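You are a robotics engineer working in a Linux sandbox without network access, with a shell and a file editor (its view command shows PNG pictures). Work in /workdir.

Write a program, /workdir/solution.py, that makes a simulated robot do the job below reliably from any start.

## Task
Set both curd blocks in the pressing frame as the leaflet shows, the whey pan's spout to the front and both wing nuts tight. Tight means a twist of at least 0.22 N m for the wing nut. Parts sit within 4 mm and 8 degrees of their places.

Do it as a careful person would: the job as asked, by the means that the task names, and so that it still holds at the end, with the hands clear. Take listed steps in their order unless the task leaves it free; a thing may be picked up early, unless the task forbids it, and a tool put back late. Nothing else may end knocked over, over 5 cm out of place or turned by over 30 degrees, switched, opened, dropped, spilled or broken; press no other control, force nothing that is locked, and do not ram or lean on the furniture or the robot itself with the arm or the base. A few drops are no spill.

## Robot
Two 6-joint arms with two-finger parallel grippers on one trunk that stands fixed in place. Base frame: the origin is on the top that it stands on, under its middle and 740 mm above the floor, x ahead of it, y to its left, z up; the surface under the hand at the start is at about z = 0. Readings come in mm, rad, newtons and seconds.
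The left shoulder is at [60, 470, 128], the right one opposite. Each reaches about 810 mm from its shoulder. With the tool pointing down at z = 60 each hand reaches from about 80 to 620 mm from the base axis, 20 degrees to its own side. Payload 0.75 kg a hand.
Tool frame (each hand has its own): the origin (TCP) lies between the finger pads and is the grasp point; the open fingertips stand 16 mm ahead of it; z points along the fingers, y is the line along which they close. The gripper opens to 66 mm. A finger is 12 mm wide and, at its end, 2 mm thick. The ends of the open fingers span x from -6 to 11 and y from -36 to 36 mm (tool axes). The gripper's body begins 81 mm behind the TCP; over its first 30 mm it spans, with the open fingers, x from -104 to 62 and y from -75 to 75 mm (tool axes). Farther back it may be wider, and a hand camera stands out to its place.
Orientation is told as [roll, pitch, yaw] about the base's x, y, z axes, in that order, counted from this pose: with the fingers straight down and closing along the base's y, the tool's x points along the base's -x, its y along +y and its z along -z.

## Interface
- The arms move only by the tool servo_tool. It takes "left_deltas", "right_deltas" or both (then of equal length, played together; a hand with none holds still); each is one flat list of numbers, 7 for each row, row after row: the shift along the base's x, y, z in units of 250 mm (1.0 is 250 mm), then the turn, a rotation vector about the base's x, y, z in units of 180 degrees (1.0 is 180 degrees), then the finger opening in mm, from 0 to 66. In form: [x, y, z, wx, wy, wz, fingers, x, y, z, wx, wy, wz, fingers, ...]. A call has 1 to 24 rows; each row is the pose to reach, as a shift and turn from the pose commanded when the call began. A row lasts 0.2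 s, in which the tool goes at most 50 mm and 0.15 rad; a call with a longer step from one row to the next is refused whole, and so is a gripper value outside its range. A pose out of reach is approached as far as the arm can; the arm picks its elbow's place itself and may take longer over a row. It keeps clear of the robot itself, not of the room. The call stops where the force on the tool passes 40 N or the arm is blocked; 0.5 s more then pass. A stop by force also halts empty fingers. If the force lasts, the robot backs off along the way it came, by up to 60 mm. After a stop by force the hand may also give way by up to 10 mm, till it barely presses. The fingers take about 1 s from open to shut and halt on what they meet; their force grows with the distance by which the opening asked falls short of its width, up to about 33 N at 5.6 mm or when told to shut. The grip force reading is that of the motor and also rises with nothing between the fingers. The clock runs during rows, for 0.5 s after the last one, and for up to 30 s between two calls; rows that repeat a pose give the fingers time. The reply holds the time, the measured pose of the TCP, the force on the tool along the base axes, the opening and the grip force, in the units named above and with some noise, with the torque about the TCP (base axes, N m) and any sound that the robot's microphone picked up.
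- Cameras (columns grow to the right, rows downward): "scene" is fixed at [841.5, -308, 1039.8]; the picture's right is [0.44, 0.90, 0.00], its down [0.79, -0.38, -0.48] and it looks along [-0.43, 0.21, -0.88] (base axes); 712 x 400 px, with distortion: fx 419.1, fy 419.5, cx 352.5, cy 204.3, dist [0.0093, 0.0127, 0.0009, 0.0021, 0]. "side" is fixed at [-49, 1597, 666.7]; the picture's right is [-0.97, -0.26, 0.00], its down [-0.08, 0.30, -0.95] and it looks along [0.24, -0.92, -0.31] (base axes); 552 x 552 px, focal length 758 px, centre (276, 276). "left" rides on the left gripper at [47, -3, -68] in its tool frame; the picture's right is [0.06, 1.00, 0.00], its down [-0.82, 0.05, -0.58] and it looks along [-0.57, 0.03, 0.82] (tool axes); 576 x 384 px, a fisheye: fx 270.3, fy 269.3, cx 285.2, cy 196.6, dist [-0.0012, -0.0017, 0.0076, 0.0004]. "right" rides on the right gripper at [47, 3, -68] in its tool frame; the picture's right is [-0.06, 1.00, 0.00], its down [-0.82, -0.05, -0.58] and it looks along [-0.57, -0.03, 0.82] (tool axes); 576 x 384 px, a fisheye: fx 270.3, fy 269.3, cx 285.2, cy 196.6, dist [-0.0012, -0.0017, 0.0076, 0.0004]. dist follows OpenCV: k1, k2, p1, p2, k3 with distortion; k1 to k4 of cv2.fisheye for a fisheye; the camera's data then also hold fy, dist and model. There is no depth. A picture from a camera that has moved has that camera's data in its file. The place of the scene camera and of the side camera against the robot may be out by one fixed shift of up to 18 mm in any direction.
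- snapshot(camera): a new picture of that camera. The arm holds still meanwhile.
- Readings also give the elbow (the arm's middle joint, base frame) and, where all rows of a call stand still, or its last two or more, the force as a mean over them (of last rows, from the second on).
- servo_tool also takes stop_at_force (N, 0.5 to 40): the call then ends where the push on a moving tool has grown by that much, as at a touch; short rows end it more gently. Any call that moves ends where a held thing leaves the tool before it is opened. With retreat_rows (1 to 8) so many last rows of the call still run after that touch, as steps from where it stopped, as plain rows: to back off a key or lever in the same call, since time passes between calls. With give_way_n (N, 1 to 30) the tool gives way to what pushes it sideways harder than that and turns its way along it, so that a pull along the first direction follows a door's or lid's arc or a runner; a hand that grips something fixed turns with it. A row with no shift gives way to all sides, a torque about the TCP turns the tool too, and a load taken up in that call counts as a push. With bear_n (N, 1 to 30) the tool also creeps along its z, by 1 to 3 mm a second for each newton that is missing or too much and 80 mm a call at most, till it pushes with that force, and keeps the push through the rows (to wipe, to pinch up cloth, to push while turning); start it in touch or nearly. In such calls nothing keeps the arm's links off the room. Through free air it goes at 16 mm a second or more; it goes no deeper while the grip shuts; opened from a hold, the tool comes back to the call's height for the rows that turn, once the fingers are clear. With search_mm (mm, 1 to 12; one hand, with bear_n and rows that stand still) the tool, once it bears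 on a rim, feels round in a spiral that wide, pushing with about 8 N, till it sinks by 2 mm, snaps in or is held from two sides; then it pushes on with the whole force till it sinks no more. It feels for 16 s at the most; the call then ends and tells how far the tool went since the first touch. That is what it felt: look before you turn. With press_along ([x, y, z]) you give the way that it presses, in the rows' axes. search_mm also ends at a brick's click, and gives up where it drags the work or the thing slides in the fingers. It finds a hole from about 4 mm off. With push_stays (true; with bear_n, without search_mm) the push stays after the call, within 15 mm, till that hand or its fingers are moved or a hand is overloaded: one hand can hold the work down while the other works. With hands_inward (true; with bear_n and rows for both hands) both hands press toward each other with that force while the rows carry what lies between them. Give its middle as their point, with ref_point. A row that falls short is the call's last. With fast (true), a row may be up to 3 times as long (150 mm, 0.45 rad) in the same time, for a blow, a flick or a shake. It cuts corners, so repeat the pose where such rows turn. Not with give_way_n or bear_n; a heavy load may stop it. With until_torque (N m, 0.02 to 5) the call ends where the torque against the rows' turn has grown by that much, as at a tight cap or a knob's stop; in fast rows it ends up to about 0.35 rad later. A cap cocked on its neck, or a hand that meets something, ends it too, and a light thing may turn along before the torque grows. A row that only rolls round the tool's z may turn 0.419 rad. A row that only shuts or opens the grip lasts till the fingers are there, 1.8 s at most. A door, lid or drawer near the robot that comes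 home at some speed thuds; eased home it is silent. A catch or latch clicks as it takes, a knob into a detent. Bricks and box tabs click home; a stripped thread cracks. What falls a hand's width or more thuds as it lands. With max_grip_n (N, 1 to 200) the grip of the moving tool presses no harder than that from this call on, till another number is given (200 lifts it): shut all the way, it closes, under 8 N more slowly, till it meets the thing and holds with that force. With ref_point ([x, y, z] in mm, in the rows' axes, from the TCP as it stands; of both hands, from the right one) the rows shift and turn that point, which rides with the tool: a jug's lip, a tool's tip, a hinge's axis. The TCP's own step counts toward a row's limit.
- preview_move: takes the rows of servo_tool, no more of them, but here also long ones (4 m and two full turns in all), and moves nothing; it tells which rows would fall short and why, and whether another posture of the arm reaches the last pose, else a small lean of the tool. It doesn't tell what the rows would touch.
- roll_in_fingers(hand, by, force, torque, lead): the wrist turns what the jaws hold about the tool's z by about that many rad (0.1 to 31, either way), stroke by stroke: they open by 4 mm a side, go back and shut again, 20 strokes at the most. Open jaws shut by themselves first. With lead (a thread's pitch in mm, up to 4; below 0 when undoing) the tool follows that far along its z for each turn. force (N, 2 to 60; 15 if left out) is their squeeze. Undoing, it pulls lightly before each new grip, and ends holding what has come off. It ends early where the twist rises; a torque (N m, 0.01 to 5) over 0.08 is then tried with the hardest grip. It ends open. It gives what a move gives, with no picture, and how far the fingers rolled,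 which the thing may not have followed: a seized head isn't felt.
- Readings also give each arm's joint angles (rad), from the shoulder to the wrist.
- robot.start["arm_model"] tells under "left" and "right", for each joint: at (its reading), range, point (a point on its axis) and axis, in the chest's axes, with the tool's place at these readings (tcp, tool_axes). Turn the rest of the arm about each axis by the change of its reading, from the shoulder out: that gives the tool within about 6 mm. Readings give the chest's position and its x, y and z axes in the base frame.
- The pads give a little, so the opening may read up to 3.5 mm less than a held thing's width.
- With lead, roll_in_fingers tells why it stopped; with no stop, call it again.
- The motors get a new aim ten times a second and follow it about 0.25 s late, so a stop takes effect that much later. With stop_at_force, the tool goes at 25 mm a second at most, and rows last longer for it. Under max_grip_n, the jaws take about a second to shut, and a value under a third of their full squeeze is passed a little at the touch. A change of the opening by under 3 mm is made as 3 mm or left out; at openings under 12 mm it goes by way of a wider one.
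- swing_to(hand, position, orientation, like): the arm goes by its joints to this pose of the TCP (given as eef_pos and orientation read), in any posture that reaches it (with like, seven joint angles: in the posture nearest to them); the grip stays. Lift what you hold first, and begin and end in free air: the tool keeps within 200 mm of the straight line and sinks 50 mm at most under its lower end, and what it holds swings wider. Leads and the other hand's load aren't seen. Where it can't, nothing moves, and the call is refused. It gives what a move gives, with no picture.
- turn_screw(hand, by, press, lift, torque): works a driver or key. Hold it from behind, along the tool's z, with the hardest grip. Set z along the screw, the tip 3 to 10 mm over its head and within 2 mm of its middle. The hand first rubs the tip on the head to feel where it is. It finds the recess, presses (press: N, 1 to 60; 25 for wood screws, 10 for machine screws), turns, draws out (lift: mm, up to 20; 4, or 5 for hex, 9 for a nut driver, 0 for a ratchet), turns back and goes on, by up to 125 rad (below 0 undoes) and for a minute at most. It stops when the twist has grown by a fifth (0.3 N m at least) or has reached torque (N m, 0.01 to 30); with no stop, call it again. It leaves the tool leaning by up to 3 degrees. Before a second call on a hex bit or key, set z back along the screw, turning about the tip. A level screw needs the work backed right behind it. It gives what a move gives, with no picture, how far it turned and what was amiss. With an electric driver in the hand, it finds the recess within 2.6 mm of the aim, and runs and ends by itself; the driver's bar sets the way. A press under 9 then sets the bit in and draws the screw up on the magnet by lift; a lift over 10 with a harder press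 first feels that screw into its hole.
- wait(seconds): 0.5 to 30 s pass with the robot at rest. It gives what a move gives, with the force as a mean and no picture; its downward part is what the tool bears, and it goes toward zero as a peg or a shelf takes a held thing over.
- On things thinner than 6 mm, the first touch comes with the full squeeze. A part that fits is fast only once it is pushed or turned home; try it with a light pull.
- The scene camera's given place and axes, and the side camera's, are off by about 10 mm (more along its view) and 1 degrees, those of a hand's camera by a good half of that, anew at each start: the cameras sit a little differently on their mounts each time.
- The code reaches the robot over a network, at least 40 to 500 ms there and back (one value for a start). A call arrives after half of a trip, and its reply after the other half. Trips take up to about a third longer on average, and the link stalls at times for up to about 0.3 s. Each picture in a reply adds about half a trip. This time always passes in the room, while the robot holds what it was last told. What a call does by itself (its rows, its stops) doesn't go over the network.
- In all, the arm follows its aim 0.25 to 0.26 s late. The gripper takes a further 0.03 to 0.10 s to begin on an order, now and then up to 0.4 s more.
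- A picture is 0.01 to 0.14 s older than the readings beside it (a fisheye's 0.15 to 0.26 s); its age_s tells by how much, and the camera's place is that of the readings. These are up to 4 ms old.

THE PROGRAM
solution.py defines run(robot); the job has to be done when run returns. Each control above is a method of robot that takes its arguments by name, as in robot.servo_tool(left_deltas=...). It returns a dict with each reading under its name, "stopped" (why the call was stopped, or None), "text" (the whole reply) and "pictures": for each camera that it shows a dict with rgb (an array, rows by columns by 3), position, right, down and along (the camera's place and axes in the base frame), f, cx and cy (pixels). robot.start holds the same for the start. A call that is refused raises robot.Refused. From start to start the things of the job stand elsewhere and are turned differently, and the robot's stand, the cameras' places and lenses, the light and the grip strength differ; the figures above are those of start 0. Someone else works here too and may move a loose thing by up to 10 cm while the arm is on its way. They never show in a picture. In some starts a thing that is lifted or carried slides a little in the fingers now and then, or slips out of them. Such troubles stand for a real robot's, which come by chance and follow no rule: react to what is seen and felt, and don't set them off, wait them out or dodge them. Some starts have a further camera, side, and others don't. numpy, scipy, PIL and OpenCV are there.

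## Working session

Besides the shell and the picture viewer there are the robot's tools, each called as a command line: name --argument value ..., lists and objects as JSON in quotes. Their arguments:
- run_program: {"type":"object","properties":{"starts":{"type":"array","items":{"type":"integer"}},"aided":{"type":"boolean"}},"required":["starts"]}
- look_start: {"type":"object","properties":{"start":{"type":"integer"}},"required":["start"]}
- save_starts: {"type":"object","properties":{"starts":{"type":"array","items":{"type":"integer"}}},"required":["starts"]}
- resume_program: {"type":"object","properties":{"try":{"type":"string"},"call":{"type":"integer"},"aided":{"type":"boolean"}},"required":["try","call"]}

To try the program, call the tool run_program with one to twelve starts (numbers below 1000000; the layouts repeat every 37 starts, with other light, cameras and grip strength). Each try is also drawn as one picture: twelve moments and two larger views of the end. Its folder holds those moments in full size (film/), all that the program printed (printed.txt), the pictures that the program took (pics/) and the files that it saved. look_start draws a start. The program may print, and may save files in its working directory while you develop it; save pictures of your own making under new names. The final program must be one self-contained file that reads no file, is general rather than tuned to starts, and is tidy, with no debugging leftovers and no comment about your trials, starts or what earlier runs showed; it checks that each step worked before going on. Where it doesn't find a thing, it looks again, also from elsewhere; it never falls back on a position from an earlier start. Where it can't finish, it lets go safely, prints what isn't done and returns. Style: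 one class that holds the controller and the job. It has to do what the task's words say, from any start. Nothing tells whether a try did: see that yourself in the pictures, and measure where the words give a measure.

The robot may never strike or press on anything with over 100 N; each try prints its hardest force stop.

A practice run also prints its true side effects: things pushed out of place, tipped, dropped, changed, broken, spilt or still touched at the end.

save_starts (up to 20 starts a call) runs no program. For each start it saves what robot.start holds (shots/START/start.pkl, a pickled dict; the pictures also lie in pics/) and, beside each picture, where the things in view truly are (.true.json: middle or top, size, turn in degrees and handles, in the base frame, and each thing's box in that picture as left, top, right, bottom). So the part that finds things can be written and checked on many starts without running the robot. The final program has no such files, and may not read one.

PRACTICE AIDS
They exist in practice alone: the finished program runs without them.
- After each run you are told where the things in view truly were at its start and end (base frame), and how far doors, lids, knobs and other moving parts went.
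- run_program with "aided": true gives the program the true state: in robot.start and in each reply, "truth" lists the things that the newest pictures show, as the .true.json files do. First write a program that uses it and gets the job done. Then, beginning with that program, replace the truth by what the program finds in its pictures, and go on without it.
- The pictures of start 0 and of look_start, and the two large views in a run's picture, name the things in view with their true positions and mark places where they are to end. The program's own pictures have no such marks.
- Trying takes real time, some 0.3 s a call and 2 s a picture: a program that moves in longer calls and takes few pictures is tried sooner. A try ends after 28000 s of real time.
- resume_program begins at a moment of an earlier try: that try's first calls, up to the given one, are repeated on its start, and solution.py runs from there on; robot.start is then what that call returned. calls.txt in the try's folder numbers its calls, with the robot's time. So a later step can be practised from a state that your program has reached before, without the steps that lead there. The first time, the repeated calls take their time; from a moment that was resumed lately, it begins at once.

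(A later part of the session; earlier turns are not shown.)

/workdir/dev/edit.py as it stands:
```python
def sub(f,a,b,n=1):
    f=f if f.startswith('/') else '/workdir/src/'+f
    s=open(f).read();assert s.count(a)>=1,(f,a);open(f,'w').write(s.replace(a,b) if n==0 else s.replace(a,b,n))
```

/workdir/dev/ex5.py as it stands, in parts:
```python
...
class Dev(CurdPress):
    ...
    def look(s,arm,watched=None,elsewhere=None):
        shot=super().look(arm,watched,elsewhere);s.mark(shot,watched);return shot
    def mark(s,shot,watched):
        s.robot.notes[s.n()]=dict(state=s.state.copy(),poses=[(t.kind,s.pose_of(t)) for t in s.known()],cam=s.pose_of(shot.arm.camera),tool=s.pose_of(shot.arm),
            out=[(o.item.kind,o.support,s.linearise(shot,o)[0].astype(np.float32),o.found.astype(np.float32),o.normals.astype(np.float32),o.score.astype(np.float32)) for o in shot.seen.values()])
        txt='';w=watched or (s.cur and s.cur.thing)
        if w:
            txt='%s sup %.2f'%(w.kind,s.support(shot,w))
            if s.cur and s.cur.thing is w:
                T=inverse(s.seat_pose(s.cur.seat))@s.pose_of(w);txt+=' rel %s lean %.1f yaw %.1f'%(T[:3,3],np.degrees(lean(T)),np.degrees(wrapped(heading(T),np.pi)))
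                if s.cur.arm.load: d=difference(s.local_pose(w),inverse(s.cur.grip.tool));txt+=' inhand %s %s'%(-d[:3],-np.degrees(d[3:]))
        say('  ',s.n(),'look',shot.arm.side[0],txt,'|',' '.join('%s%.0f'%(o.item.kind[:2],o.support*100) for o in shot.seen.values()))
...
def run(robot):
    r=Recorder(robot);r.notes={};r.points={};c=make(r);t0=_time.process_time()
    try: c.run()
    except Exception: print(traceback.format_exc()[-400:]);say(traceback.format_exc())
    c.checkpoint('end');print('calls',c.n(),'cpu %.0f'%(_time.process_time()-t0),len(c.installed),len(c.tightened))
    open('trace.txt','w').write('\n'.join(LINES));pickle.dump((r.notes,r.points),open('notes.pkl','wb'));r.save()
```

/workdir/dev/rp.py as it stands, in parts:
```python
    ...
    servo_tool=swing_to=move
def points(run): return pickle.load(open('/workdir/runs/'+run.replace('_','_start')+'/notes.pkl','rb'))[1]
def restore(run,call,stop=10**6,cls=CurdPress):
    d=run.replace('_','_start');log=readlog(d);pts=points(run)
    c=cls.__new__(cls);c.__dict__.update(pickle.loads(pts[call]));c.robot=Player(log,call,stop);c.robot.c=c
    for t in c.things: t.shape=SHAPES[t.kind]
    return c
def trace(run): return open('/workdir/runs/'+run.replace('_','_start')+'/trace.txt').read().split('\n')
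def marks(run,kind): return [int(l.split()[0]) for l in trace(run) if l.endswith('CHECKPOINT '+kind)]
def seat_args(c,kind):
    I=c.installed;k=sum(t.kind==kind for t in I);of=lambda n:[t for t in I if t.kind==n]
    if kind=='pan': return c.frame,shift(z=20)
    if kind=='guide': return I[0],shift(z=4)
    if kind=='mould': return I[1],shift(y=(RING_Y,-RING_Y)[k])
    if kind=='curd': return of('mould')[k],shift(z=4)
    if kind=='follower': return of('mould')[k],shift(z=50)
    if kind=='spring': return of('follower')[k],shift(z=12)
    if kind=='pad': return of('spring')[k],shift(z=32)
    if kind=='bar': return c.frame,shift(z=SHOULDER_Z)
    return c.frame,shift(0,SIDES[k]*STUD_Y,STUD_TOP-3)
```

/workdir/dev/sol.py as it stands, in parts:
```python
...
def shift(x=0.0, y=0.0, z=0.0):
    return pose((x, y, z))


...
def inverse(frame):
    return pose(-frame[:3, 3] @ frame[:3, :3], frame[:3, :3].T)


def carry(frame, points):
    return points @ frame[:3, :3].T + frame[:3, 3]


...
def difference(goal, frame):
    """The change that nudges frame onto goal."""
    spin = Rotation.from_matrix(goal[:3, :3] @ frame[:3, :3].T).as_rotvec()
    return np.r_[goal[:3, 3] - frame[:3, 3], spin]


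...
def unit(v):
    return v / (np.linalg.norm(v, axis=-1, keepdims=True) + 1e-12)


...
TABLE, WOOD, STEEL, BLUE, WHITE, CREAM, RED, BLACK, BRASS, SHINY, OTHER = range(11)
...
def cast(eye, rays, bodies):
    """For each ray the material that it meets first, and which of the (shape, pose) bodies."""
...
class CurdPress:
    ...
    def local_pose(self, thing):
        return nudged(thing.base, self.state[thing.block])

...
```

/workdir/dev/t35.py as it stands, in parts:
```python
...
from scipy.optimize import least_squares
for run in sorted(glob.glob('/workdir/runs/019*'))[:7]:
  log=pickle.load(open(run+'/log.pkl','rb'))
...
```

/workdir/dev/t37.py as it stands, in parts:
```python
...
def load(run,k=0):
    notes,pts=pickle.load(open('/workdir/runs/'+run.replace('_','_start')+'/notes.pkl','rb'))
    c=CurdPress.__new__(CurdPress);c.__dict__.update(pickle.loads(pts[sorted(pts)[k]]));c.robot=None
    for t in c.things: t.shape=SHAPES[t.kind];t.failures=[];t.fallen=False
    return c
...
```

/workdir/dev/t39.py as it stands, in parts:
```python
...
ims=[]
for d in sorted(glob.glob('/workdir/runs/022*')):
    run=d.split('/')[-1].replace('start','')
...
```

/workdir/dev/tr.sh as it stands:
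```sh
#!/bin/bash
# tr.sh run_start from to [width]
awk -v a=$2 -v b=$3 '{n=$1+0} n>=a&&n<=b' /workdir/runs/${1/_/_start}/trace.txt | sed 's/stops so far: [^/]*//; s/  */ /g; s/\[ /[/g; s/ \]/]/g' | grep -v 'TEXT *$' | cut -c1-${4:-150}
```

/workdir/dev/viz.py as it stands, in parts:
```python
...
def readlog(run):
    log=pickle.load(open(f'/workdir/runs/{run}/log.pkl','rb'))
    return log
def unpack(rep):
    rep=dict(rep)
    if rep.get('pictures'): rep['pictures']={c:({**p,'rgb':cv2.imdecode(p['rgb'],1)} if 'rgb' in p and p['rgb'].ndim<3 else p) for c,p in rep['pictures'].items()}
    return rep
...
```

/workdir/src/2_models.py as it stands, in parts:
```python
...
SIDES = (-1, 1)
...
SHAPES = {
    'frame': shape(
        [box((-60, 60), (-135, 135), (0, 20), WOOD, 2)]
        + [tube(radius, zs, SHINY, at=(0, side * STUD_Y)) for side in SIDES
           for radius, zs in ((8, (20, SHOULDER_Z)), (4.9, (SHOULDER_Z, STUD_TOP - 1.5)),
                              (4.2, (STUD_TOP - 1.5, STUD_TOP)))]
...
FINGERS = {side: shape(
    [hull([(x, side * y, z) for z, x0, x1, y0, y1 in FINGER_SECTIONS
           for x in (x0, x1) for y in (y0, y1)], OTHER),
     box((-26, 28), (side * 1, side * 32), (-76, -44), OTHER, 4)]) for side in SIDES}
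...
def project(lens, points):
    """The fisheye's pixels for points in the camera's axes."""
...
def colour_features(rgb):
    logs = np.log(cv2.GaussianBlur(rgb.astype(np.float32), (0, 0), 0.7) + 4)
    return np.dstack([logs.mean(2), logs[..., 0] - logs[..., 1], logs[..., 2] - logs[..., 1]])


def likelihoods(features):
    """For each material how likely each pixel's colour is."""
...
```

```bash
cd /workdir/dev; export OPENBLAS_NUM_THREADS=1; ./tr.sh 022_11 160 200 150;  python look.py 022_11 177 179 181 186 190 224 cols=3
```

```text
 160 look r curd sup 0.00 rel [0.4 -0.3 -0.] lean 0.1 yaw 0.0 | fr79 pa99 ba99 gu87 mo53 mo92
160 CHECKPOINT curd
160 TAKE curd right tilt 0 cost 1.0 lean 0 to 0 [417.9 -238.4 0.]
 162 look r curd sup 1.00 rel [98.8 -195.5 -27.6] lean 0.2 yaw 29.2 | fr92 le100 pa79 gu77 mo83 cu100 fo67 sp86
 164 look r curd sup 1.00 rel [98.7 -195.6 -27.6] lean 0.2 yaw 29.2 | fr90 le100 pa51 gu74 mo80 cu100 sp83
 165 glide err [0.3 0.4 1.9] [0.1 -0.3 0.] F [0.9 1. 3.] w 63.8 
 166 glide err [0.7 0.5 0.3] [0.1 -0.3 -0.] F [1.5 1.7 1.8] w 63.8 
 167 fingers 0 -> 44.5 F [-0.8 1.1 2.]
 168 glide err [-0.2 -0.1 -0.7] [-0.1 0. -0.] F [0.1 -0.1 -5.1] w 44.5 
 169 look r curd sup 0.63 rel [98.9 -195.7 -0.8] lean 5.7 yaw 29.2 inhand [1. 0.1 -0.2] [1. -5.6 0.] | fr91 le100 pa65 gu83 cu63 sp82
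169 PUT [-21.7 15.4 -6. 6.1]
 171 look r curd sup 0.81 rel [-1.1 2. 213.8] lean 2.5 yaw 60.3 inhand [1.2 -0.7 -0.4] [2. -5. 0.] | fr99 le70 pa96 ba100 gu79 mo89 mo98 cu81 fo94 pa9
 173 look r curd sup 0.82 rel [-1.3 0.9 75.9] lean 0.4 yaw 60.1 inhand [1.3 -0.7 -0.4] [1.7 -4.5 0.] | fr100 le96 pa89 ba99 gu83 mo44 mo92 cu82 fo98 p
 174 glide err [0.4 0.4 2.6] [0.5 -0.2 -0.] F [0.9 1.5 1.3] w 44.5 
 175 look r curd sup 0.89 rel [0.6 0.8 69.] lean 0.8 yaw 60.0 inhand [1.4 -0.7 -0.5] [1.6 -4.3 0.] | fr98 le95 pa91 ba100 gu87 mo47 mo89 cu89 fo98 pa7
 176 glide err [0.3 0.6 1.] [0.5 -0.2 -0.1] F [-3. -4.8 -2.5] w 44.5 
 177 look r curd sup 0.88 rel [0.4 0.5 67.] lean 0.8 yaw 59.9 inhand [1.5 -0.6 -0.5] [1.4 -3.9 0.] | fr99 le95 pa86 ba100 gu85 mo39 mo86 cu88 fo98 pa8
 178 glide err [0.3 0.5 1.3] [0.1 -0.2 0.] F [0.9 1.9 0.9] w 44.5 
 179 look r curd sup 0.87 rel [0.6 0.6 57.] lean 0.5 yaw 60.0 inhand [1.6 -0.6 -0.5] [1.2 -3.6 0.] | fr99 le97 pa91 ba95 gu85 mo61 mo82 cu87 fo93 pa88
 180 glide err [0. -0. 1.6] [0.3 -0.1 -0.2] F [1.7 1.9 1.8] w 44.5 
 181 glide err [0.1 0. 1.2] [0.3 -0.1 -0.1] F [-1.2 -1.1 -0.1] w 44.5 
 182 fingers 64 -> 64.2 F [-0.4 -1.1 0.8]
 183 glide err [-0.3 0.4 -2.7] [-0.1 0.1 -0.1] F [0.1 -0.3 -3.6] w 64.2 
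 184 look r curd sup 0.98 rel [-2.4 -3.5 31.1] lean 2.4 yaw 60.3 | fr98 le92 pa90 ba100 gu77 mo55 mo90 cu98 fo98 pa83
 185 glide err [-0.5 -0.9 0.5] [-0. 0.1 -0.] F [-3.6 -6.2 -3.] w 64.2 
 186 look r curd sup 0.95 rel [-1.2 -1.5 32.5] lean 4.3 yaw 60.3 | fr94 le89 pa92 ba100 gu75 mo52 mo98 cu95 fo98 pa78
186 not seated curd
186 TAKE curd right tilt 8 cost 2.4 lean 4 to 0 [320.4 -43.4 60.7]
 188 look r curd sup 0.00 rel [-1.2 -1.5 32.4] lean 4.3 yaw -74.7 | fr100 le100 pa88 ba96 gu82 mo55 mo82 fo100 pa78 pa100 nu100
 190 look r curd sup 0.99 rel [0.9 -1.8 35.1] lean 6.4 yaw -74.7 | fr100 le100 pa88 ba100 gu81 mo58 mo78 cu99 fo100 pa81 pa100 nu100
 191 glide err [1. 0.6 -1.] [0. 0.2 -0.3] F [4.9 9. 1.1] w 64.2 
 192 glide err [0.1 -0.6 1.2] [-0.1 0. -0.2] F [0.7 1.9 2.4] w 64.2 
 193 glide err [-0.8 0. 0.8] [-0.2 -0. -0.] F [0.5 -0.2 2.5] w 64.2 
 194 fingers 0 -> 0.0 F [-2.4 -2.5 -0.3]
 195 fingers 64 -> 63.8 F [-1.8 -2. -0.1]
 196 glide err [-0.5 0.2 -0.2] [-0.2 0.1 -0.] F [0.4 -1.1 -4.5] w 63.8 
196 take failed curd
196 TAKE curd right tilt 0 cost 2.3 lean 7 to 0 [322.5 -43.7 63.5]
 198 look r curd sup 0.89 rel [-1.2 -1.5 35.] lean 7.3 yaw 60.3 | fr99 le86 pa88 ba100 gu84 mo60 mo94 cu89 fo98 pa83
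 200 look r curd sup 0.98 rel [-4.5 -5.4 35.9] lean 4.3 yaw 60.3 | fr100 le91 pa93 ba100 gu90 mo59 mo91 cu98 fo98 pa81Traceback (most recent call last):
  File "/workdir/dev/look.py", line 9, in <module>
    name,kw,rep=log[n-first];im=unpack(rep)['pictures'][kw['camera']]['rgb']
                                                        ~~^^^^^^^^^^
KeyError: 'camera'
```

```bash
cd /workdir/dev; export OPENBLAS_NUM_THREADS=1; ./tr.sh 022_11 143 160 150;  python look.py 022_11 160 179 186 190 022_21 208 210 cols=3
```

```text
 143 look r curd sup 0.56 rel [-10.4 -398.5 0.9] lean 0.5 yaw 29.4 inhand [0.6 1.9 -0.4] [-0. -0.3 0.1] | fr92 le55 pa72 cu91 cu56 sp76 pa67
143 PUT [-22.8 16.8 -6.1 8.9]
 146 look r curd sup 0.93 rel [1.2 7.9 87.8] lean 2.0 yaw 59.8 inhand [5.7 0.5 -6.9] [-0.1 1.6 0.2] | fr100 pa98 ba100 gu79 mo70 cu93
 148 look r curd sup 0.93 rel [-1.1 -2. 77.1] lean 0.8 yaw 59.8 inhand [6.2 0.6 -7.2] [-0.4 2.5 0.3] | fr100 pa97 ba100 gu92 mo68 mo95 cu93 fo100
 149 glide err [0.7 0.1 1.5] [0.3 -0.1 0.2] F [-5. -10.6 -4.8] w 43.7 
 150 look r curd sup 0.96 rel [0.8 0.7 68.1] lean 1.1 yaw 60.2 inhand [6.6 0.7 -7.4] [-0.5 3.3 0.3] | fr99 pa99 ba100 gu92 mo67 mo92 cu96
 151 glide err [0. -0.5 1.6] [0.2 0.1 -0.] F [-3.8 -7.6 -3.] w 43.7 
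 152 look r curd sup 0.95 rel [-0.2 -0.7 67.4] lean 0.6 yaw 60.0 inhand [6.9 0.8 -7.6] [-0.7 3.9 0.4] | fr100 pa97 ba99 gu90 mo65 mo93 cu95
 153 glide err [-0.3 -0.1 -2.8] [-0. 0.1 -0.] F [-4.5 -7.6 -1.7] w 43.7 
 154 look r curd sup 0.97 rel [-0.1 -1.8 51.9] lean 1.3 yaw 59.9 inhand [5.9 1.6 -8.8] [-1.6 3.1 0.6] | fr99 pa97 ba98 gu80 mo34 mo87 cu97
 155 glide err [1. 0.6 5.3] [0.7 -0.7 -0.1] F [4.9 10.8 3.9] w 43.7 
 156 glide err [0.7 0.8 4.2] [0.6 -0.4 -0.] F [-3.4 -6.5 0.3] w 43.7 
 157 glide err [0.9 1.3 3.8] [0.5 -0.2 -0.1] F [-0.9 -2.1 1.3] w 43.7 
 158 fingers 64 -> 63.8 F [-4. -8.1 -1.9]
 159 glide err [0.9 0.6 -1.1] [-0.3 0. -0.2] F [-5.3 -10.7 -2.5] w 63.8 
 160 look r curd sup 0.00 rel [0.4 -0.3 -0.] lean 0.1 yaw 0.0 | fr79 pa99 ba99 gu87 mo53 mo92
160 CHECKPOINT curd
160 TAKE curd right tilt 0 cost 1.0 lean 0 to 0 [417.9 -238.4 0.]Traceback (most recent call last):
  File "/workdir/dev/look.py", line 9, in <module>
    name,kw,rep=log[n-first];im=unpack(rep)['pictures'][kw['camera']]['rgb']
                                                        ~~^^^^^^^^^^
KeyError: 'camera'
```

View /workdir/tmp/look.png

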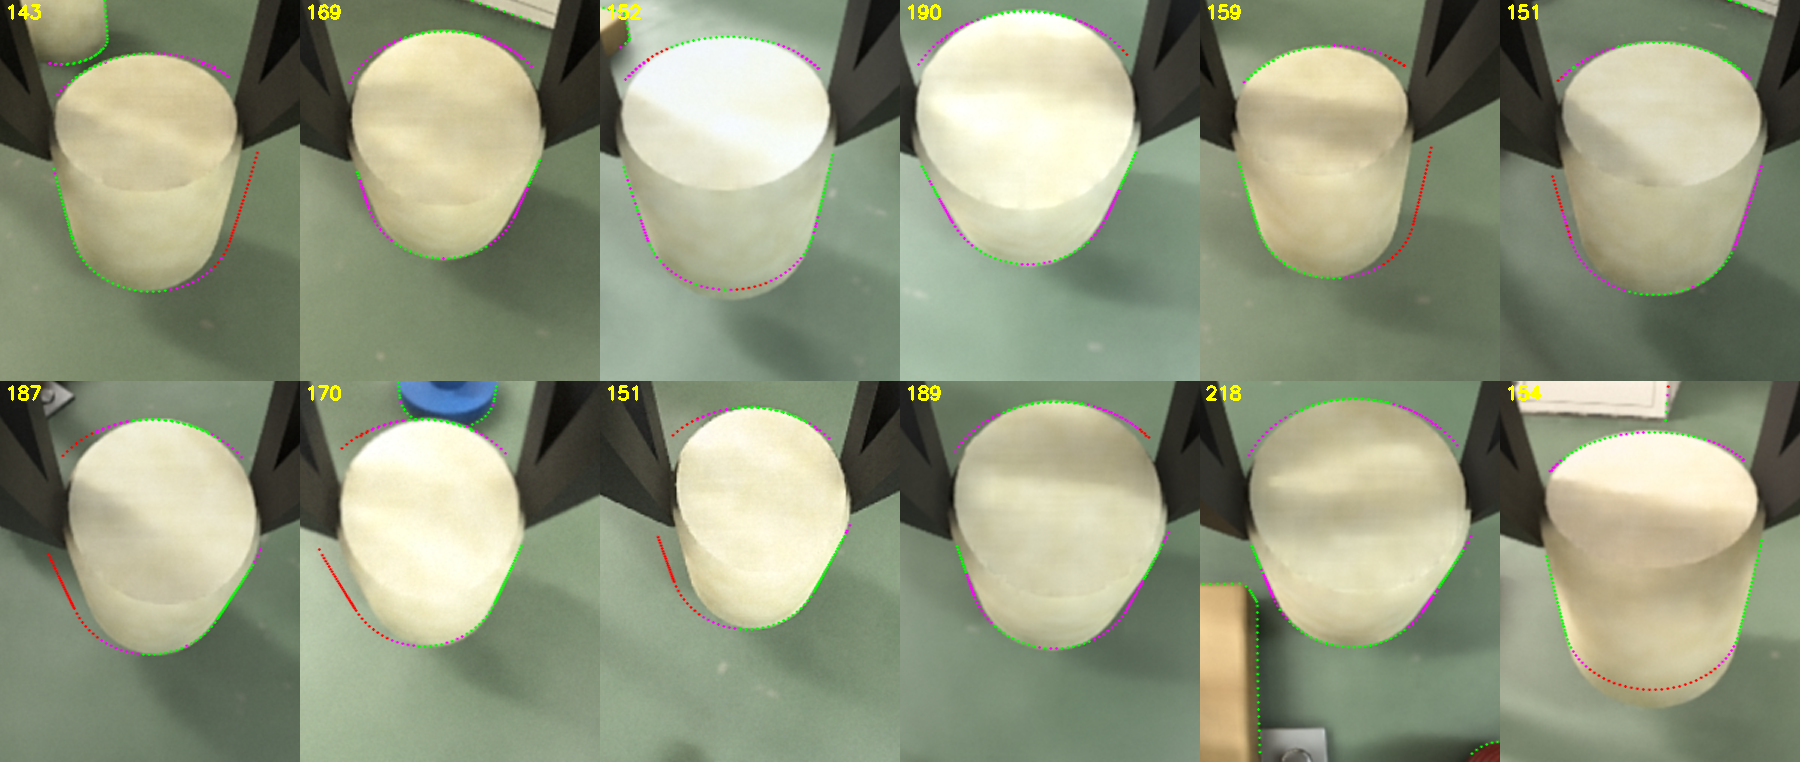

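```bash
cd /workdir/dev; export OPENBLAS_NUM_THREADS=1; python - <<'E'
from edit import sub
sub('/workdir/dev/look.py','''    name,kw,rep=log[n-first];''','''    while log[n-first][0]!='snapshot': n-=1
    name,kw,rep=log[n-first];''')
sub('/workdir/dev/ex5.py','''if s.cur.arm.load: d=difference(s.local_pose(w),inverse(s.cur.grip.tool))''','''if s.cur.arm.load: d=difference(s.local_pose(w),inverse(s.cur.arm.grip.tool))''')
E
cat > t40.py <<'E'
from rp import *
# curd top samples in every look where a placed mould is near and its inside is visible
def feats(run):
    d=run.replace('_','_start');log=readlog(d);notes,pts=pickle.load(open('/workdir/runs/'+d+'/notes.pkl','rb'));L=trace(run)
    cu=marks(run,'curd')+marks(run,'follower')[:1]
    if not cu: return
    c=restore(run,cu[0]);ims=[]
    moulds=[t for t in c.installed if t.kind=='mould']
    for n in sorted(notes):
        if n<cu[0] or n>cu[-1]+3: continue
        N=notes[n];pic=unpack(log[n][2])['pictures'][log[n][1]['camera']];arm=c.arms[log[n][1]['camera']=='right']
        F=colour_features(pic['rgb'])-arm.table_colour;like=likelihoods(F);cam=N['cam']
        ms=[p for k,p in N['poses'] if k=='mould'];cs=[p for k,p in N['poses'] if k=='curd']
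        for m in ms:
            if np.linalg.norm(cam[:3,3]-m[:3,3])>260: continue
            near=[inverse(m)@q for q in cs if np.linalg.norm((inverse(m)@q)[:2,3])<40]
            if any(q[2,3]>45 for q in near): continue
            bodies=[(SHAPES[k],p) for k,p in N['poses'] if k not in('curd',)]+[(SHAPES['curd'],m@shift(z=4))]+[(FINGERS[s],N['tool']@shift(y=s*32)) for s in SIDES]
            a=np.arange(16)*np.pi/8;out=[]
            for r,z,own in((19,50,len(bodies)-3),(27,56,None),(28.2,66,None)):
                P=carry(m,np.c_[r*np.cos(a),r*np.sin(a),0*a+z]);mat,ow=cast(cam[:3,3],unit(P-cam[:3,3]),bodies)
                px=project(pic,carry(inverse(cam),P));ok=(px[:,0]>3)&(px[:,0]<572)&(px[:,1]>3)&(px[:,1]<380)&((ow==own) if own else (mat==WHITE))
                if z==56: ok&=((P-m[:3,3])[:,:2]@unit((cam-m)[:2,3])<-5)
                u,v=np.rint(px[ok]).astype(int).T
                out.append((ok.sum(),np.median(F[v,u],0) if ok.any() else None,((like[CREAM]-like[WHITE])/(like[CREAM]+like[WHITE]+3))[v,u].mean() if ok.any() else 0))
            if out[0][0]>3 and out[1][0]>1: print(run,n,'FULL ' if near else 'empty',out[0][0],out[0][1],'con %.2f'%out[0][2],'top-wall',out[0][1]-out[1][1])
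for d in sorted(glob.glob('/workdir/runs/022*'))+sorted(glob.glob('/workdir/runs/019*')):
    try: feats(d.split('/')[-1].replace('start',''))
    except Exception as e: print(d,repr(e))
E
timeout 560 python t40.py > ../tmp/t40.txt; grep -c FULL ../tmp/t40.txt; grep -c empty ../tmp/t40.txt; awk '!s[$1 $3]++' ../tmp/t40.txt | sort -k3,3 | cut -c1-120
```

```text
86
114
019_1 315 FULL  16 [0.57 0.08 0.06] con 0.46 top-wall [ 0.3  -0.02 -0.01]
019_14 300 FULL  16 [0.51 0.14 0.02] con 0.60 top-wall [ 0.22  0.03 -0.05]
019_17 299 FULL  16 [0.37 0.14 0.02] con 0.39 top-wall [ 0.15  0.01 -0.06]
019_2 174 FULL  16 [0.53 0.13 0.02] con 0.51 top-wall [ 0.37  0.02 -0.05]
019_4 230 FULL  16 [0.4  0.16 0.02] con 0.60 top-wall [ 0.16  0.02 -0.08]
019_5 203 FULL  16 [0.42 0.1  0.04] con 0.20 top-wall [ 0.26 -0.03 -0.04]
019_6 169 FULL  16 [0.35 0.15 0.03] con 0.21 top-wall [ 0.2   0.03 -0.06]
019_7 248 FULL  16 [0.3  0.09 0.1 ] con -0.62 top-wall [ 0.14 -0.01  0.02]
019_8 255 FULL  16 [ 0.25  0.13 -0.  ] con 0.61 top-wall [ 0.18  0.01 -0.08]
019_9 269 FULL  16 [0.4  0.15 0.02] con 0.55 top-wall [ 0.08  0.04 -0.09]
022_11 160 FULL  16 [ 0.29  0.11 -0.02] con 0.77 top-wall [-0.1   0.   -0.02]
022_12 179 FULL  16 [0.35 0.12 0.05] con -0.09 top-wall [ 0.24  0.02 -0.01]
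022_13 143 FULL  16 [0.46 0.12 0.  ] con 0.57 top-wall [-0.06  0.   -0.03]
022_18 178 FULL  16 [0.34 0.13 0.01] con 0.57 top-wall [ 0.17  0.03 -0.06]
022_21 210 FULL  16 [0.41 0.11 0.  ] con 0.69 top-wall [-0.18  0.   -0.14]
022_22 232 FULL  16 [0.44 0.08 0.19] con 0.36 top-wall [ 0.03 -0.    0.09]
022_23 203 FULL  16 [0.45 0.12 0.01] con 0.63 top-wall [-0.12  0.01 -0.02]
019_1 291 empty 4 [-0.1   0.09  0.1 ] con -0.97 top-wall [-0.15 -0.01  0.01]
019_14 280 empty 5 [-0.03  0.09  0.09] con -0.96 top-wall [-0.2  -0.01  0.01]
019_17 249 empty 16 [-0.63  0.12  0.05] con -0.90 top-wall [-0.73  0.02 -0.04]
019_2 148 empty 16 [-0.2  0.1  0.1] con -0.97 top-wall [-0.38 -0.    0.  ]
019_3 161 empty 16 [-0.58  0.12  0.07] con -0.95 top-wall [-0.73  0.01 -0.03]
019_4 184 empty 16 [-0.58  0.12  0.08] con -0.92 top-wall [-0.65  0.   -0.03]
019_5 147 empty 5 [-0.37  0.12  0.06] con -0.91 top-wall [-0.32  0.01 -0.01]
019_6 148 empty 5 [0.07 0.11 0.11] con -0.97 top-wall [-0.22 -0.01 -0.  ]
019_7 226 empty 16 [-0.2   0.1   0.08] con -0.96 top-wall [-0.44 -0.   -0.03]
019_8 196 empty 16 [-0.55  0.12  0.07] con -0.91 top-wall [-0.76  0.01 -0.02]
019_9 247 empty 16 [-0.24  0.11  0.11] con -0.96 top-wall [-0.54 -0.   -0.02]
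022_11 133 empty 16 [-0.16  0.14  0.11] con -0.90 top-wall [-0.55  0.01 -0.01]
022_12 144 empty 16 [-0.22  0.1   0.08] con -0.95 top-wall [-0.36 -0.   -0.01]
022_13 119 empty 16 [-0.21  0.1   0.08] con -0.96 top-wall [-0.5  -0.01 -0.02]
022_16 150 empty 4 [-0.02  0.1   0.1 ] con -0.97 top-wall [-0.27  0.   -0.  ]
022_18 142 empty 16 [-0.18  0.09  0.09] con -0.96 top-wall [-0.42  0.   -0.01]
022_19 146 empty 11 [-0.03  0.13  0.1 ] con -0.88 top-wall [-0.38  0.01 -0.01]
022_20 161 empty 16 [-0.12  0.13  0.1 ] con -0.93 top-wall [-0.61  0.   -0.02]
022_21 179 empty 4 [0.03 0.09 0.1 ] con -0.97 top-wall [-0.21 -0.01  0.  ]
022_22 142 empty 16 [-0.54  0.1   0.06] con -0.92 top-wall [-0.68  0.01 -0.05]
022_23 175 empty 16 [-0.15  0.11  0.11] con -0.97 top-wall [-0.46  0.   -0.01]
022_25 153 empty 16 [0.01 0.13 0.1 ] con -0.89 top-wall [-0.38  0.02 -0.03]
```

```bash
cd /workdir/dev; export OPENBLAS_NUM_THREADS=1; python - <<'E'
import re
R=[]
for l in open('../tmp/t40.txt'):
    m=re.match(r'(\S+) (\d+) (\w+)\s+(\d+) \[\s*(\S+).*con (\S+) top-wall \[\s*(\S+)',l)
    if m: R.append((m[3],m[1],int(m[2]),int(m[4]),float(m[5]),float(m[6]),float(m[7])))
print('FULL',' '.join('%s/%d:%.2f,%.2f'%(r[1][1:],r[2],r[6],r[5]) for r in sorted(R,key=lambda r:r[6]) if r[0]=='FULL' and r[6]<.14))
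print('empty',' '.join('%s/%d(%d):%.2f,%.2f'%(r[1][1:],r[2],r[3],r[6],r[5]) for r in sorted(R,key=lambda r:-r[6]) if r[0]!='FULL' and (r[6]>-.17 or r[5]>-.8)))
print(' '.join('%.2f'%r[5] for r in sorted(R,key=lambda r:r[5]) if r[0]=='FULL' and r[5]<0))
E
```

```text
FULL 19_8/286:-0.71,-0.01 19_8/270:-0.70,-0.11 19_8/272:-0.60,0.10 19_8/282:-0.57,0.25 19_8/284:-0.57,0.08 19_14/314:-0.52,-0.23 19_8/268:-0.51,0.26 19_14/316:-0.50,-0.26 19_8/274:-0.45,0.22 19_14/318:-0.43,-0.30 19_9/285:-0.39,0.15 22_23/226:-0.38,0.17 19_2/204:-0.37,0.45 19_2/208:-0.37,0.72 19_9/283:-0.37,0.23 19_9/281:-0.36,0.12 22_23/230:-0.32,0.10 19_8/288:-0.32,0.25 22_12/196:-0.30,-0.60 19_2/206:-0.29,0.69 22_23/224:-0.26,0.18 22_23/222:-0.22,0.17 19_17/315:-0.22,-0.19 22_23/220:-0.21,0.20 19_17/317:-0.20,-0.05 19_4/246:-0.19,0.26 22_21/210:-0.18,0.69 22_23/228:-0.16,0.21 19_4/248:-0.15,0.26 19_17/319:-0.14,-0.07 22_23/203:-0.12,0.63 22_12/198:-0.11,-0.53 22_23/236:-0.11,0.58 22_11/160:-0.10,0.77 22_12/194:-0.10,-0.48 19_17/321:-0.09,0.08 19_4/250:-0.08,0.14 19_7/272:-0.08,0.44 22_13/143:-0.06,0.57 22_23/218:-0.06,0.24 22_13/165:-0.04,0.65 22_23/236:-0.03,0.93 19_7/276:-0.03,0.31 22_23/216:-0.02,0.53 19_7/274:-0.01,0.36 22_22/232:0.03,0.36 19_8/278:0.07,0.14 19_9/269:0.08,0.55 19_8/293:0.12,0.40 22_13/165:0.13,0.68 22_13/167:0.13,0.61 19_9/290:0.13,0.57
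empty 22_22/167(16):0.34,0.53 19_8/245(5):0.34,-0.62 19_8/243(5):0.33,-0.59 19_4/219(5):0.32,-0.86 19_8/247(5):0.32,-0.64 19_8/251(5):0.30,-0.59 19_8/249(5):0.14,-0.68 19_8/241(5):0.03,-0.61 19_17/288(4):-0.08,-0.41 22_19/146(9):-0.09,-0.71 19_4/221(5):-0.09,-0.66 19_7/252(5):-0.10,-0.97 19_1/291(4):-0.15,-0.97 19_9/247(4):-0.15,-0.97 19_4/223(5):-0.19,-0.58 19_5/187(5):-0.22,-0.76 22_22/169(16):-0.25,-0.20 19_17/284(4):-0.27,-0.62 19_17/286(4):-0.27,-0.71 19_17/292(4):-0.37,-0.56 19_17/290(4):-0.43,-0.69 19_17/294(4):-0.43,-0.69 19_5/189(5):-0.43,-0.71 19_5/191(5):-0.43,-0.75 19_5/197(5):-0.43,-0.74 19_5/199(5):-0.44,-0.78 19_5/193(5):-0.45,-0.73 19_5/195(5):-0.46,-0.75 19_4/225(4):-0.49,-0.52 19_5/185(6):-0.49,-0.64 22_22/169(16):-0.66,-0.73 22_22/171(16):-0.77,-0.73 19_7/274(4):-0.87,-0.77 22_22/159(5):-1.11,-0.77
-0.62 -0.60 -0.53 -0.48 -0.30 -0.26 -0.23 -0.19 -0.13 -0.11 -0.09 -0.08 -0.07 -0.05 -0.01
```

```bash
cd /workdir/dev; export OPENBLAS_NUM_THREADS=1; ./tr.sh 022_15 79 106 150; echo; ./tr.sh 022_25 129 153 150; echo; ./tr.sh 022_12 257 273 170
```

```text
 79 look r guide sup 0.00 rel [0.2 0.3 -0.1] lean 0.5 yaw -0.2 | fr92 le90 mo95 mo100 cu96 cu91 fo95 fo100 sp92 nu97
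79 TAKE mould right tilt 32 cost 1.0 lean 0 to 0 [557.7 -265.1 0.]
 81 look r mould sup 1.00 rel [188. -373.5 -22.4] lean 0.1 yaw -13.7 | le73 mo100
 83 look r mould sup 1.00 rel [188.5 -373.7 -22.4] lean 0.1 yaw -13.7 | le67 mo100
 84 glide err [0.2 -0.7 -2.] [0. 0.2 -0.3] F [0.5 0.5 2.] w 65.9 
 85 fingers 0 -> 58.1 F [-3.6 -2.7 2.2]
 86 glide err [-0.3 -0.6 -3.7] [-0.3 0.4 -0.3] F [-0.8 -0.1 -4.2] w 58.1 
 87 look r mould sup 0.00 rel [187.7 -374.5 3.9] lean 0.5 yaw -13.9 inhand [-0.4 -0.8 1.2] [0.2 0. 0.4] | le44 mo0
87 PUT [-21.2 19.5 -8. 6.8]
 90 look r mould sup 0.04 rel [-1.5 -1.3 96.8] lean 0.5 yaw 60.0 inhand [-0.4 -0.7 1.1] [0.2 0. 0.5] | fr0 le27 pa49 ba8 gu26 mo4 pa0
 92 look r mould sup 0.09 rel [-1.2 -0.4 21.7] lean 0.2 yaw 60.2 inhand [-0.4 -0.7 1.1] [0.2 0. 0.5] | fr0 le23 pa32 ba14 gu25 mo9
 93 glide err [0.8 -0.4 -1.6] [-0.2 0.3 -0.1] F [1.1 1.4 1.8] w 58.1 
 94 look r mould sup 0.13 rel [0.1 -0.6 11.9] lean 0.4 yaw 59.9 inhand [-0.4 -0.7 1.1] [0.2 0. 0.5] | fr0 le29 pa25 ba19 gu33 mo13
 95 glide err [1. 0.3 -1.2] [-0.1 -0.1 -0.1] F [5.4 10.2 -0.5] w 58.1 
 96 look r mould sup 0.12 rel [0.7 0.2 11.8] lean 0.2 yaw 59.9 inhand [-0.4 -0.7 1.1] [0.2 0. 0.5] | fr0 le20 pa25 ba16 gu32 mo12
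 97 glide err [0.6 0.3 -0.4] [-0.1 -0.1 -0.1] F [3. 7.1 -2.4] w 58.1 
 98 look r mould sup 0.14 rel [0.3 0.2 12.5] lean 0.2 yaw 59.9 inhand [-0.4 -0.7 1.1] [0.2 0. 0.5] | fr0 le9 pa25 ba11 gu34 mo14
 99 glide err [-0.6 -0.2 -0.1] [0. 0.2 0.] F [0.6 0.8 6.8] w 58.1 
 100 look r mould sup 0.07 rel [-0.1 0.8 2.2] lean 0.1 yaw 60.2 inhand [-0.3 -0.8 1.1] [0.2 -0. 0.4] | fr0 le21 pa17 ba20 gu43 mo7
 101 glide err [0.8 0.7 2.3] [0.1 -0.1 0.] F [3.2 5.5 0.6] w 58.1 
 102 glide err [0.4 0. 2.3] [0.3 -0.1 -0.1] F [6.4 9.9 1.6] w 58.1 
 103 glide err [-0.4 -0.4 2.1] [0.2 -0. -0.] F [-4.7 -9.4 -0.3] w 58.1 
 104 fingers 66.0 -> 65.9 F [-3.8 -9.1 0.4]
 105 glide err [0.1 0.2 5.4] [0.3 0. -0.1] F [-0.3 -1.5 -3.3] w 65.9 
 106 look r mould sup 0.02 rel [-1. -0.2 0.] lean 0.1 yaw 0.3 | fr0 le32 pa38 ba6 gu36 mo2 pa0

 129 look r mould sup 0.72 rel [-0.2 -0.1 0.1] lean 0.2 yaw -0.0 | fr96 le87 pa99 ba99 gu89 mo72 mo100 pa100 pa65
129 CHECKPOINT mould
129 TAKE mould left tilt 8 cost 0.1 lean 0 to 0 [354.4 76.4 0.1]
 133 look l mould sup 1.00 rel [136.5 112. -24.] lean 0.1 yaw -44.6 | fr98 le99 pa37 ba97 gu85 mo91 mo100 sp100
 135 look l mould sup 0.99 rel [136.4 111.8 -23.9] lean 0.1 yaw -44.7 | fr100 le91 pa36 ba91 gu77 mo72 mo99
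 136 glide err [-0.9 -0.3 -0.6] [0.3 0.2 0.1] F [1. -1.4 2.] w 65.7 
 137 fingers 0 -> 57.6 F [-0.5 0.8 2.9]
 138 glide err [0.6 -0.1 0.] [0.2 0. 0.2] F [-0.2 0.7 -3.5] w 57.6 
 139 look l mould sup 0.99 rel [136.4 110.6 5.6] lean 0.2 yaw -44.6 inhand [2.1 0. 2.5] [-0. 0.4 -0.1] | fr100 le89 pa44 ba93 gu83 mo99
139 PUT [-21.8 17.5 -5.9 8.4]
 141 look l mould sup 0.81 rel [-1.4 1. 69.7] lean 0.1 yaw -60.3 inhand [2. 0. 2.5] [-0. 0.4 -0.1] | fr100 le98 pa100 gu91 mo90 mo81 cu98 cu100 fo93 s
 143 look l mould sup 0.86 rel [-0.5 1.3 22.4] lean 0.2 yaw -60.2 inhand [2.1 0. 2.5] [-0. 0.5 -0.1] | fr100 le100 pa100 gu86 mo75 mo86 cu100 cu96 fo9
 144 glide err [0.6 0.6 -1.] [-0. -0.1 -0.1] F [0.6 -1.9 2.5] w 57.5 
 145 look l mould sup 0.73 rel [0.3 0.8 12.5] lean 0.2 yaw -60.1 inhand [2.1 0. 2.5] [0. 0.5 -0.2] | fr100 le100 pa99 gu84 mo75 mo73 cu95 cu100 fo92 s
 146 glide err [-0.2 0.1 -1.7] [0.5 -0. 0.2] F [-2.8 8.2 -2.2] w 57.5 
 147 look l mould sup 0.74 rel [-0.6 0.4 11.5] lean 0.4 yaw -59.9 inhand [2.1 0. 2.5] [-0. 0.5 -0.2] | fr100 le100 pa99 gu82 mo75 mo74 cu97 cu96 fo97 
 148 glide err [-0.2 -0.6 -0.8] [0.2 0.1 0.] F [0.2 -2. 2.4] w 57.5 
 149 look l mould sup 0.85 rel [-0.7 -0.2 2.] lean 0.2 yaw -60.0 inhand [2.1 0. 2.5] [0. 0.6 -0.2] | fr100 le100 pa98 gu85 mo66 mo85 cu98 cu93 fo91 sp
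 150 glide err [0. 0.3 0.7] [-0.1 -0.1 0.1] F [1.7 -9.7 0.] w 57.5 
 151 fingers 66.0 -> 66.0 F [3. -8.5 0.]
 152 glide err [0.5 -0.6 0.2] [-0.1 -0. 0.2] F [1.1 0.4 -3.] w 66.0 
 153 look l mould sup 0.87 rel [-0.2 -0.1 0.2] lean 0.3 yaw -0.6 | fr99 le100 pa100 gu92 mo82 mo87 cu95 cu98 fo92 sp73 sp79 nu95
153 CHECKPOINT curd
153 TAKE curd right tilt 8 cost 1.5 lean 0 to 0 [371.9 -106.7 -0.]

 257 look r follower sup 0.75 rel [1.4 0.4 0.1] lean 0.2 yaw -0.0 | fr100 le74 pa96 ba78 gu85 mo71 mo74 fo86 fo75 sp85
257 CHECKPOINT spring
257 TAKE spring right tilt 16 cost 0.3 lean 0 to 0 [327. -448.3 0.]
 260 look r spring sup 0.77 rel [-47. -456.6 -86.1] lean 0.1 yaw 0.7 | fr83 sp77
 262 look r spring sup 0.77 rel [-47.4 -456.3 -86.1] lean 0.1 yaw 0.7 | fr100 le65 sp77
 263 glide err [1.1 0.3 0.7] [0.3 0.1 0.4] F [0.4 0.8 2.7] w 42.6 
 264 glide err [0.5 0.4 0.4] [0.2 0.1 0.5] F [0.9 -0.1 3.1] w 42.6 
 265 fingers 0 -> 28.1 F [0.3 -0.8 4.6]
 266 glide err [1.6 1.5 0.3] [0. 0. -0.2] F [1.1 -0.5 -4.9] w 28.1 
 267 look r spring sup 0.68 rel [-40.1 -454.7 -56.3] lean 15.3 yaw 0.5 inhand [5.3 -0. -2.] [-0.6 15.4 0.1] | fr100 sp68
267 PUT [-20.7 18.5 -8.4 8.2]
 270 look r spring sup 0.71 rel [1.3 3.6 51.2] lean 8.9 yaw 59.9 inhand [5.4 0.1 -1.9] [-0.9 15.4 0.2] | fr93 le100 pa99 ba95 gu89 mo75 fo77 sp71 pa100
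270 put failed spring
270 PUT [-17.2 20.3 -9.5 9.]
272 CHECKPOINT end
```

```bash
cd /workdir/dev; export OPENBLAS_NUM_THREADS=1; python look.py 022_15 83 87 90 022_12 262 267 270 cols=3
```

```text
(no output)
```

View /workdir/tmp/look.png

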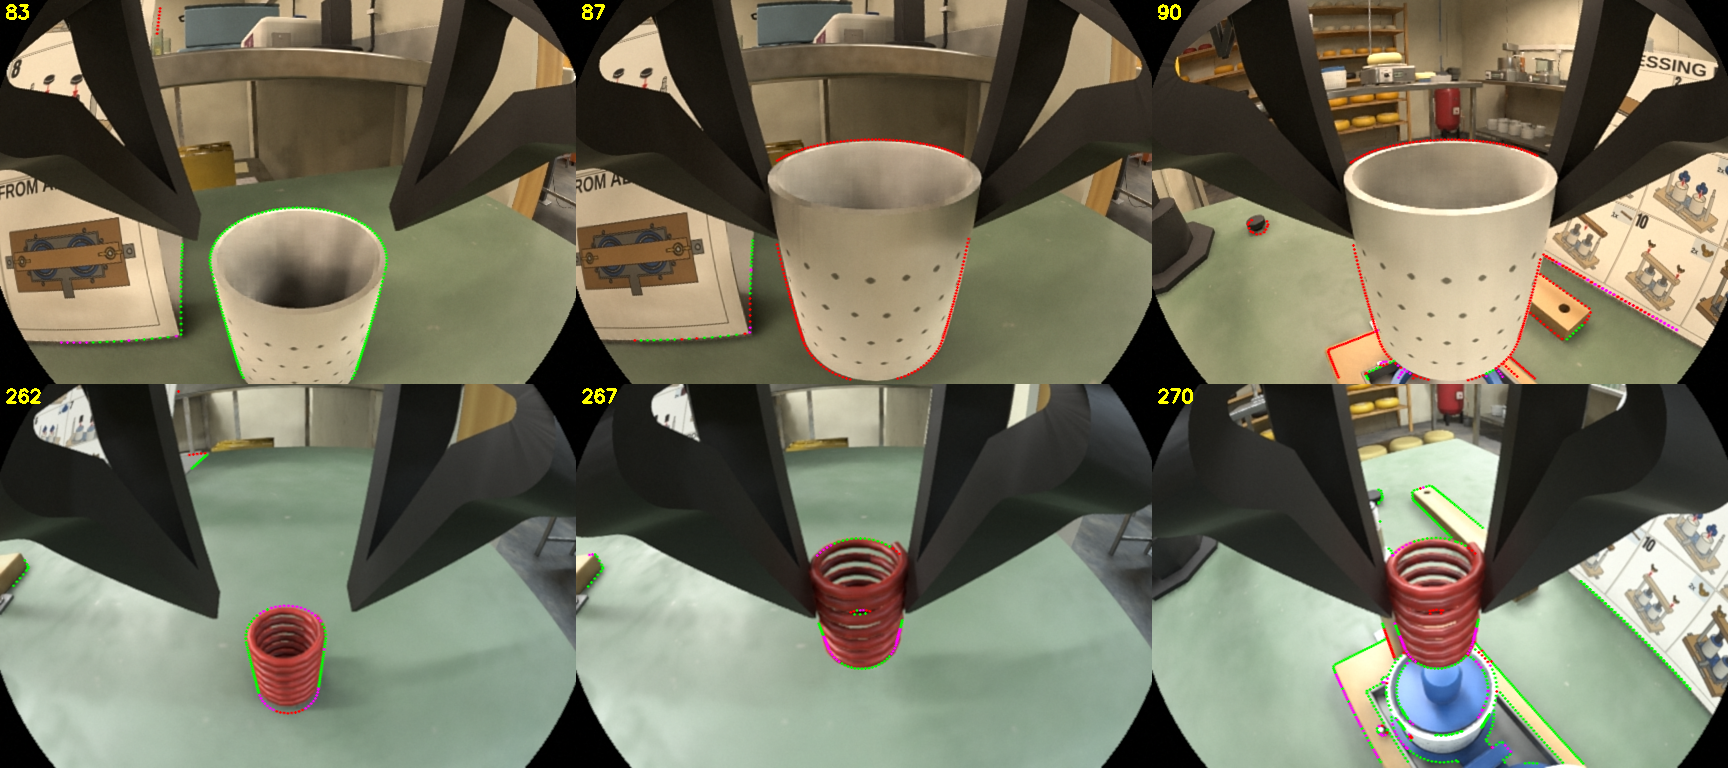

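```bash
cd /workdir/dev; export OPENBLAS_NUM_THREADS=1; for f in ../runs/019_*/trace.txt; do r=$(echo $f | sed 's/.*runs\///; s/start//; s/\/.*//'); grep -A9 "TAKE spring" $f | grep -B3 -A2 "fingers 0" | grep "look" | awk -v r=$r '{printf "%s %s %s ", r, $1, $6; if ($0 ~ /inhand/) {sub(/.*inhand/,""); sub(/\|.*/,""); print}}'; done | sed 's/  */ /g' | head -30
```

```text
019_14 370 0.80 019_14 372 0.80 019_14 376 0.68 [ 1.7 -0.1 -0.9] [-0.4 1.3 0.3] 
019_14 407 0.81 019_14 409 0.79 019_14 413 0.74 [ 2.4 -0.1 -1.7] [-0.6 2.7 0.6] 
019_14 427 0.86 019_14 429 0.75 019_14 433 0.79 [ 2.6 -0.3 -1.5] [-0.1 5.3 0.1] 
019_9 345 0.86 019_9 347 0.74 019_9 351 0.85 [ 3.3 -0.1 1.1] [-0.6 5.6 0.1] 
019_9 374 0.82 [ 0.9 -0.1 -0.6] [-0.3 5.1 0.2] 
```

```bash
cd /workdir/dev; export OPENBLAS_NUM_THREADS=1; python look.py 022_12 262 267 019_14 372 376 409 413 429 433 019_9 347 351 cols=5 s=2.5 crop=220,140,360,360
```

```text
(no output)
```

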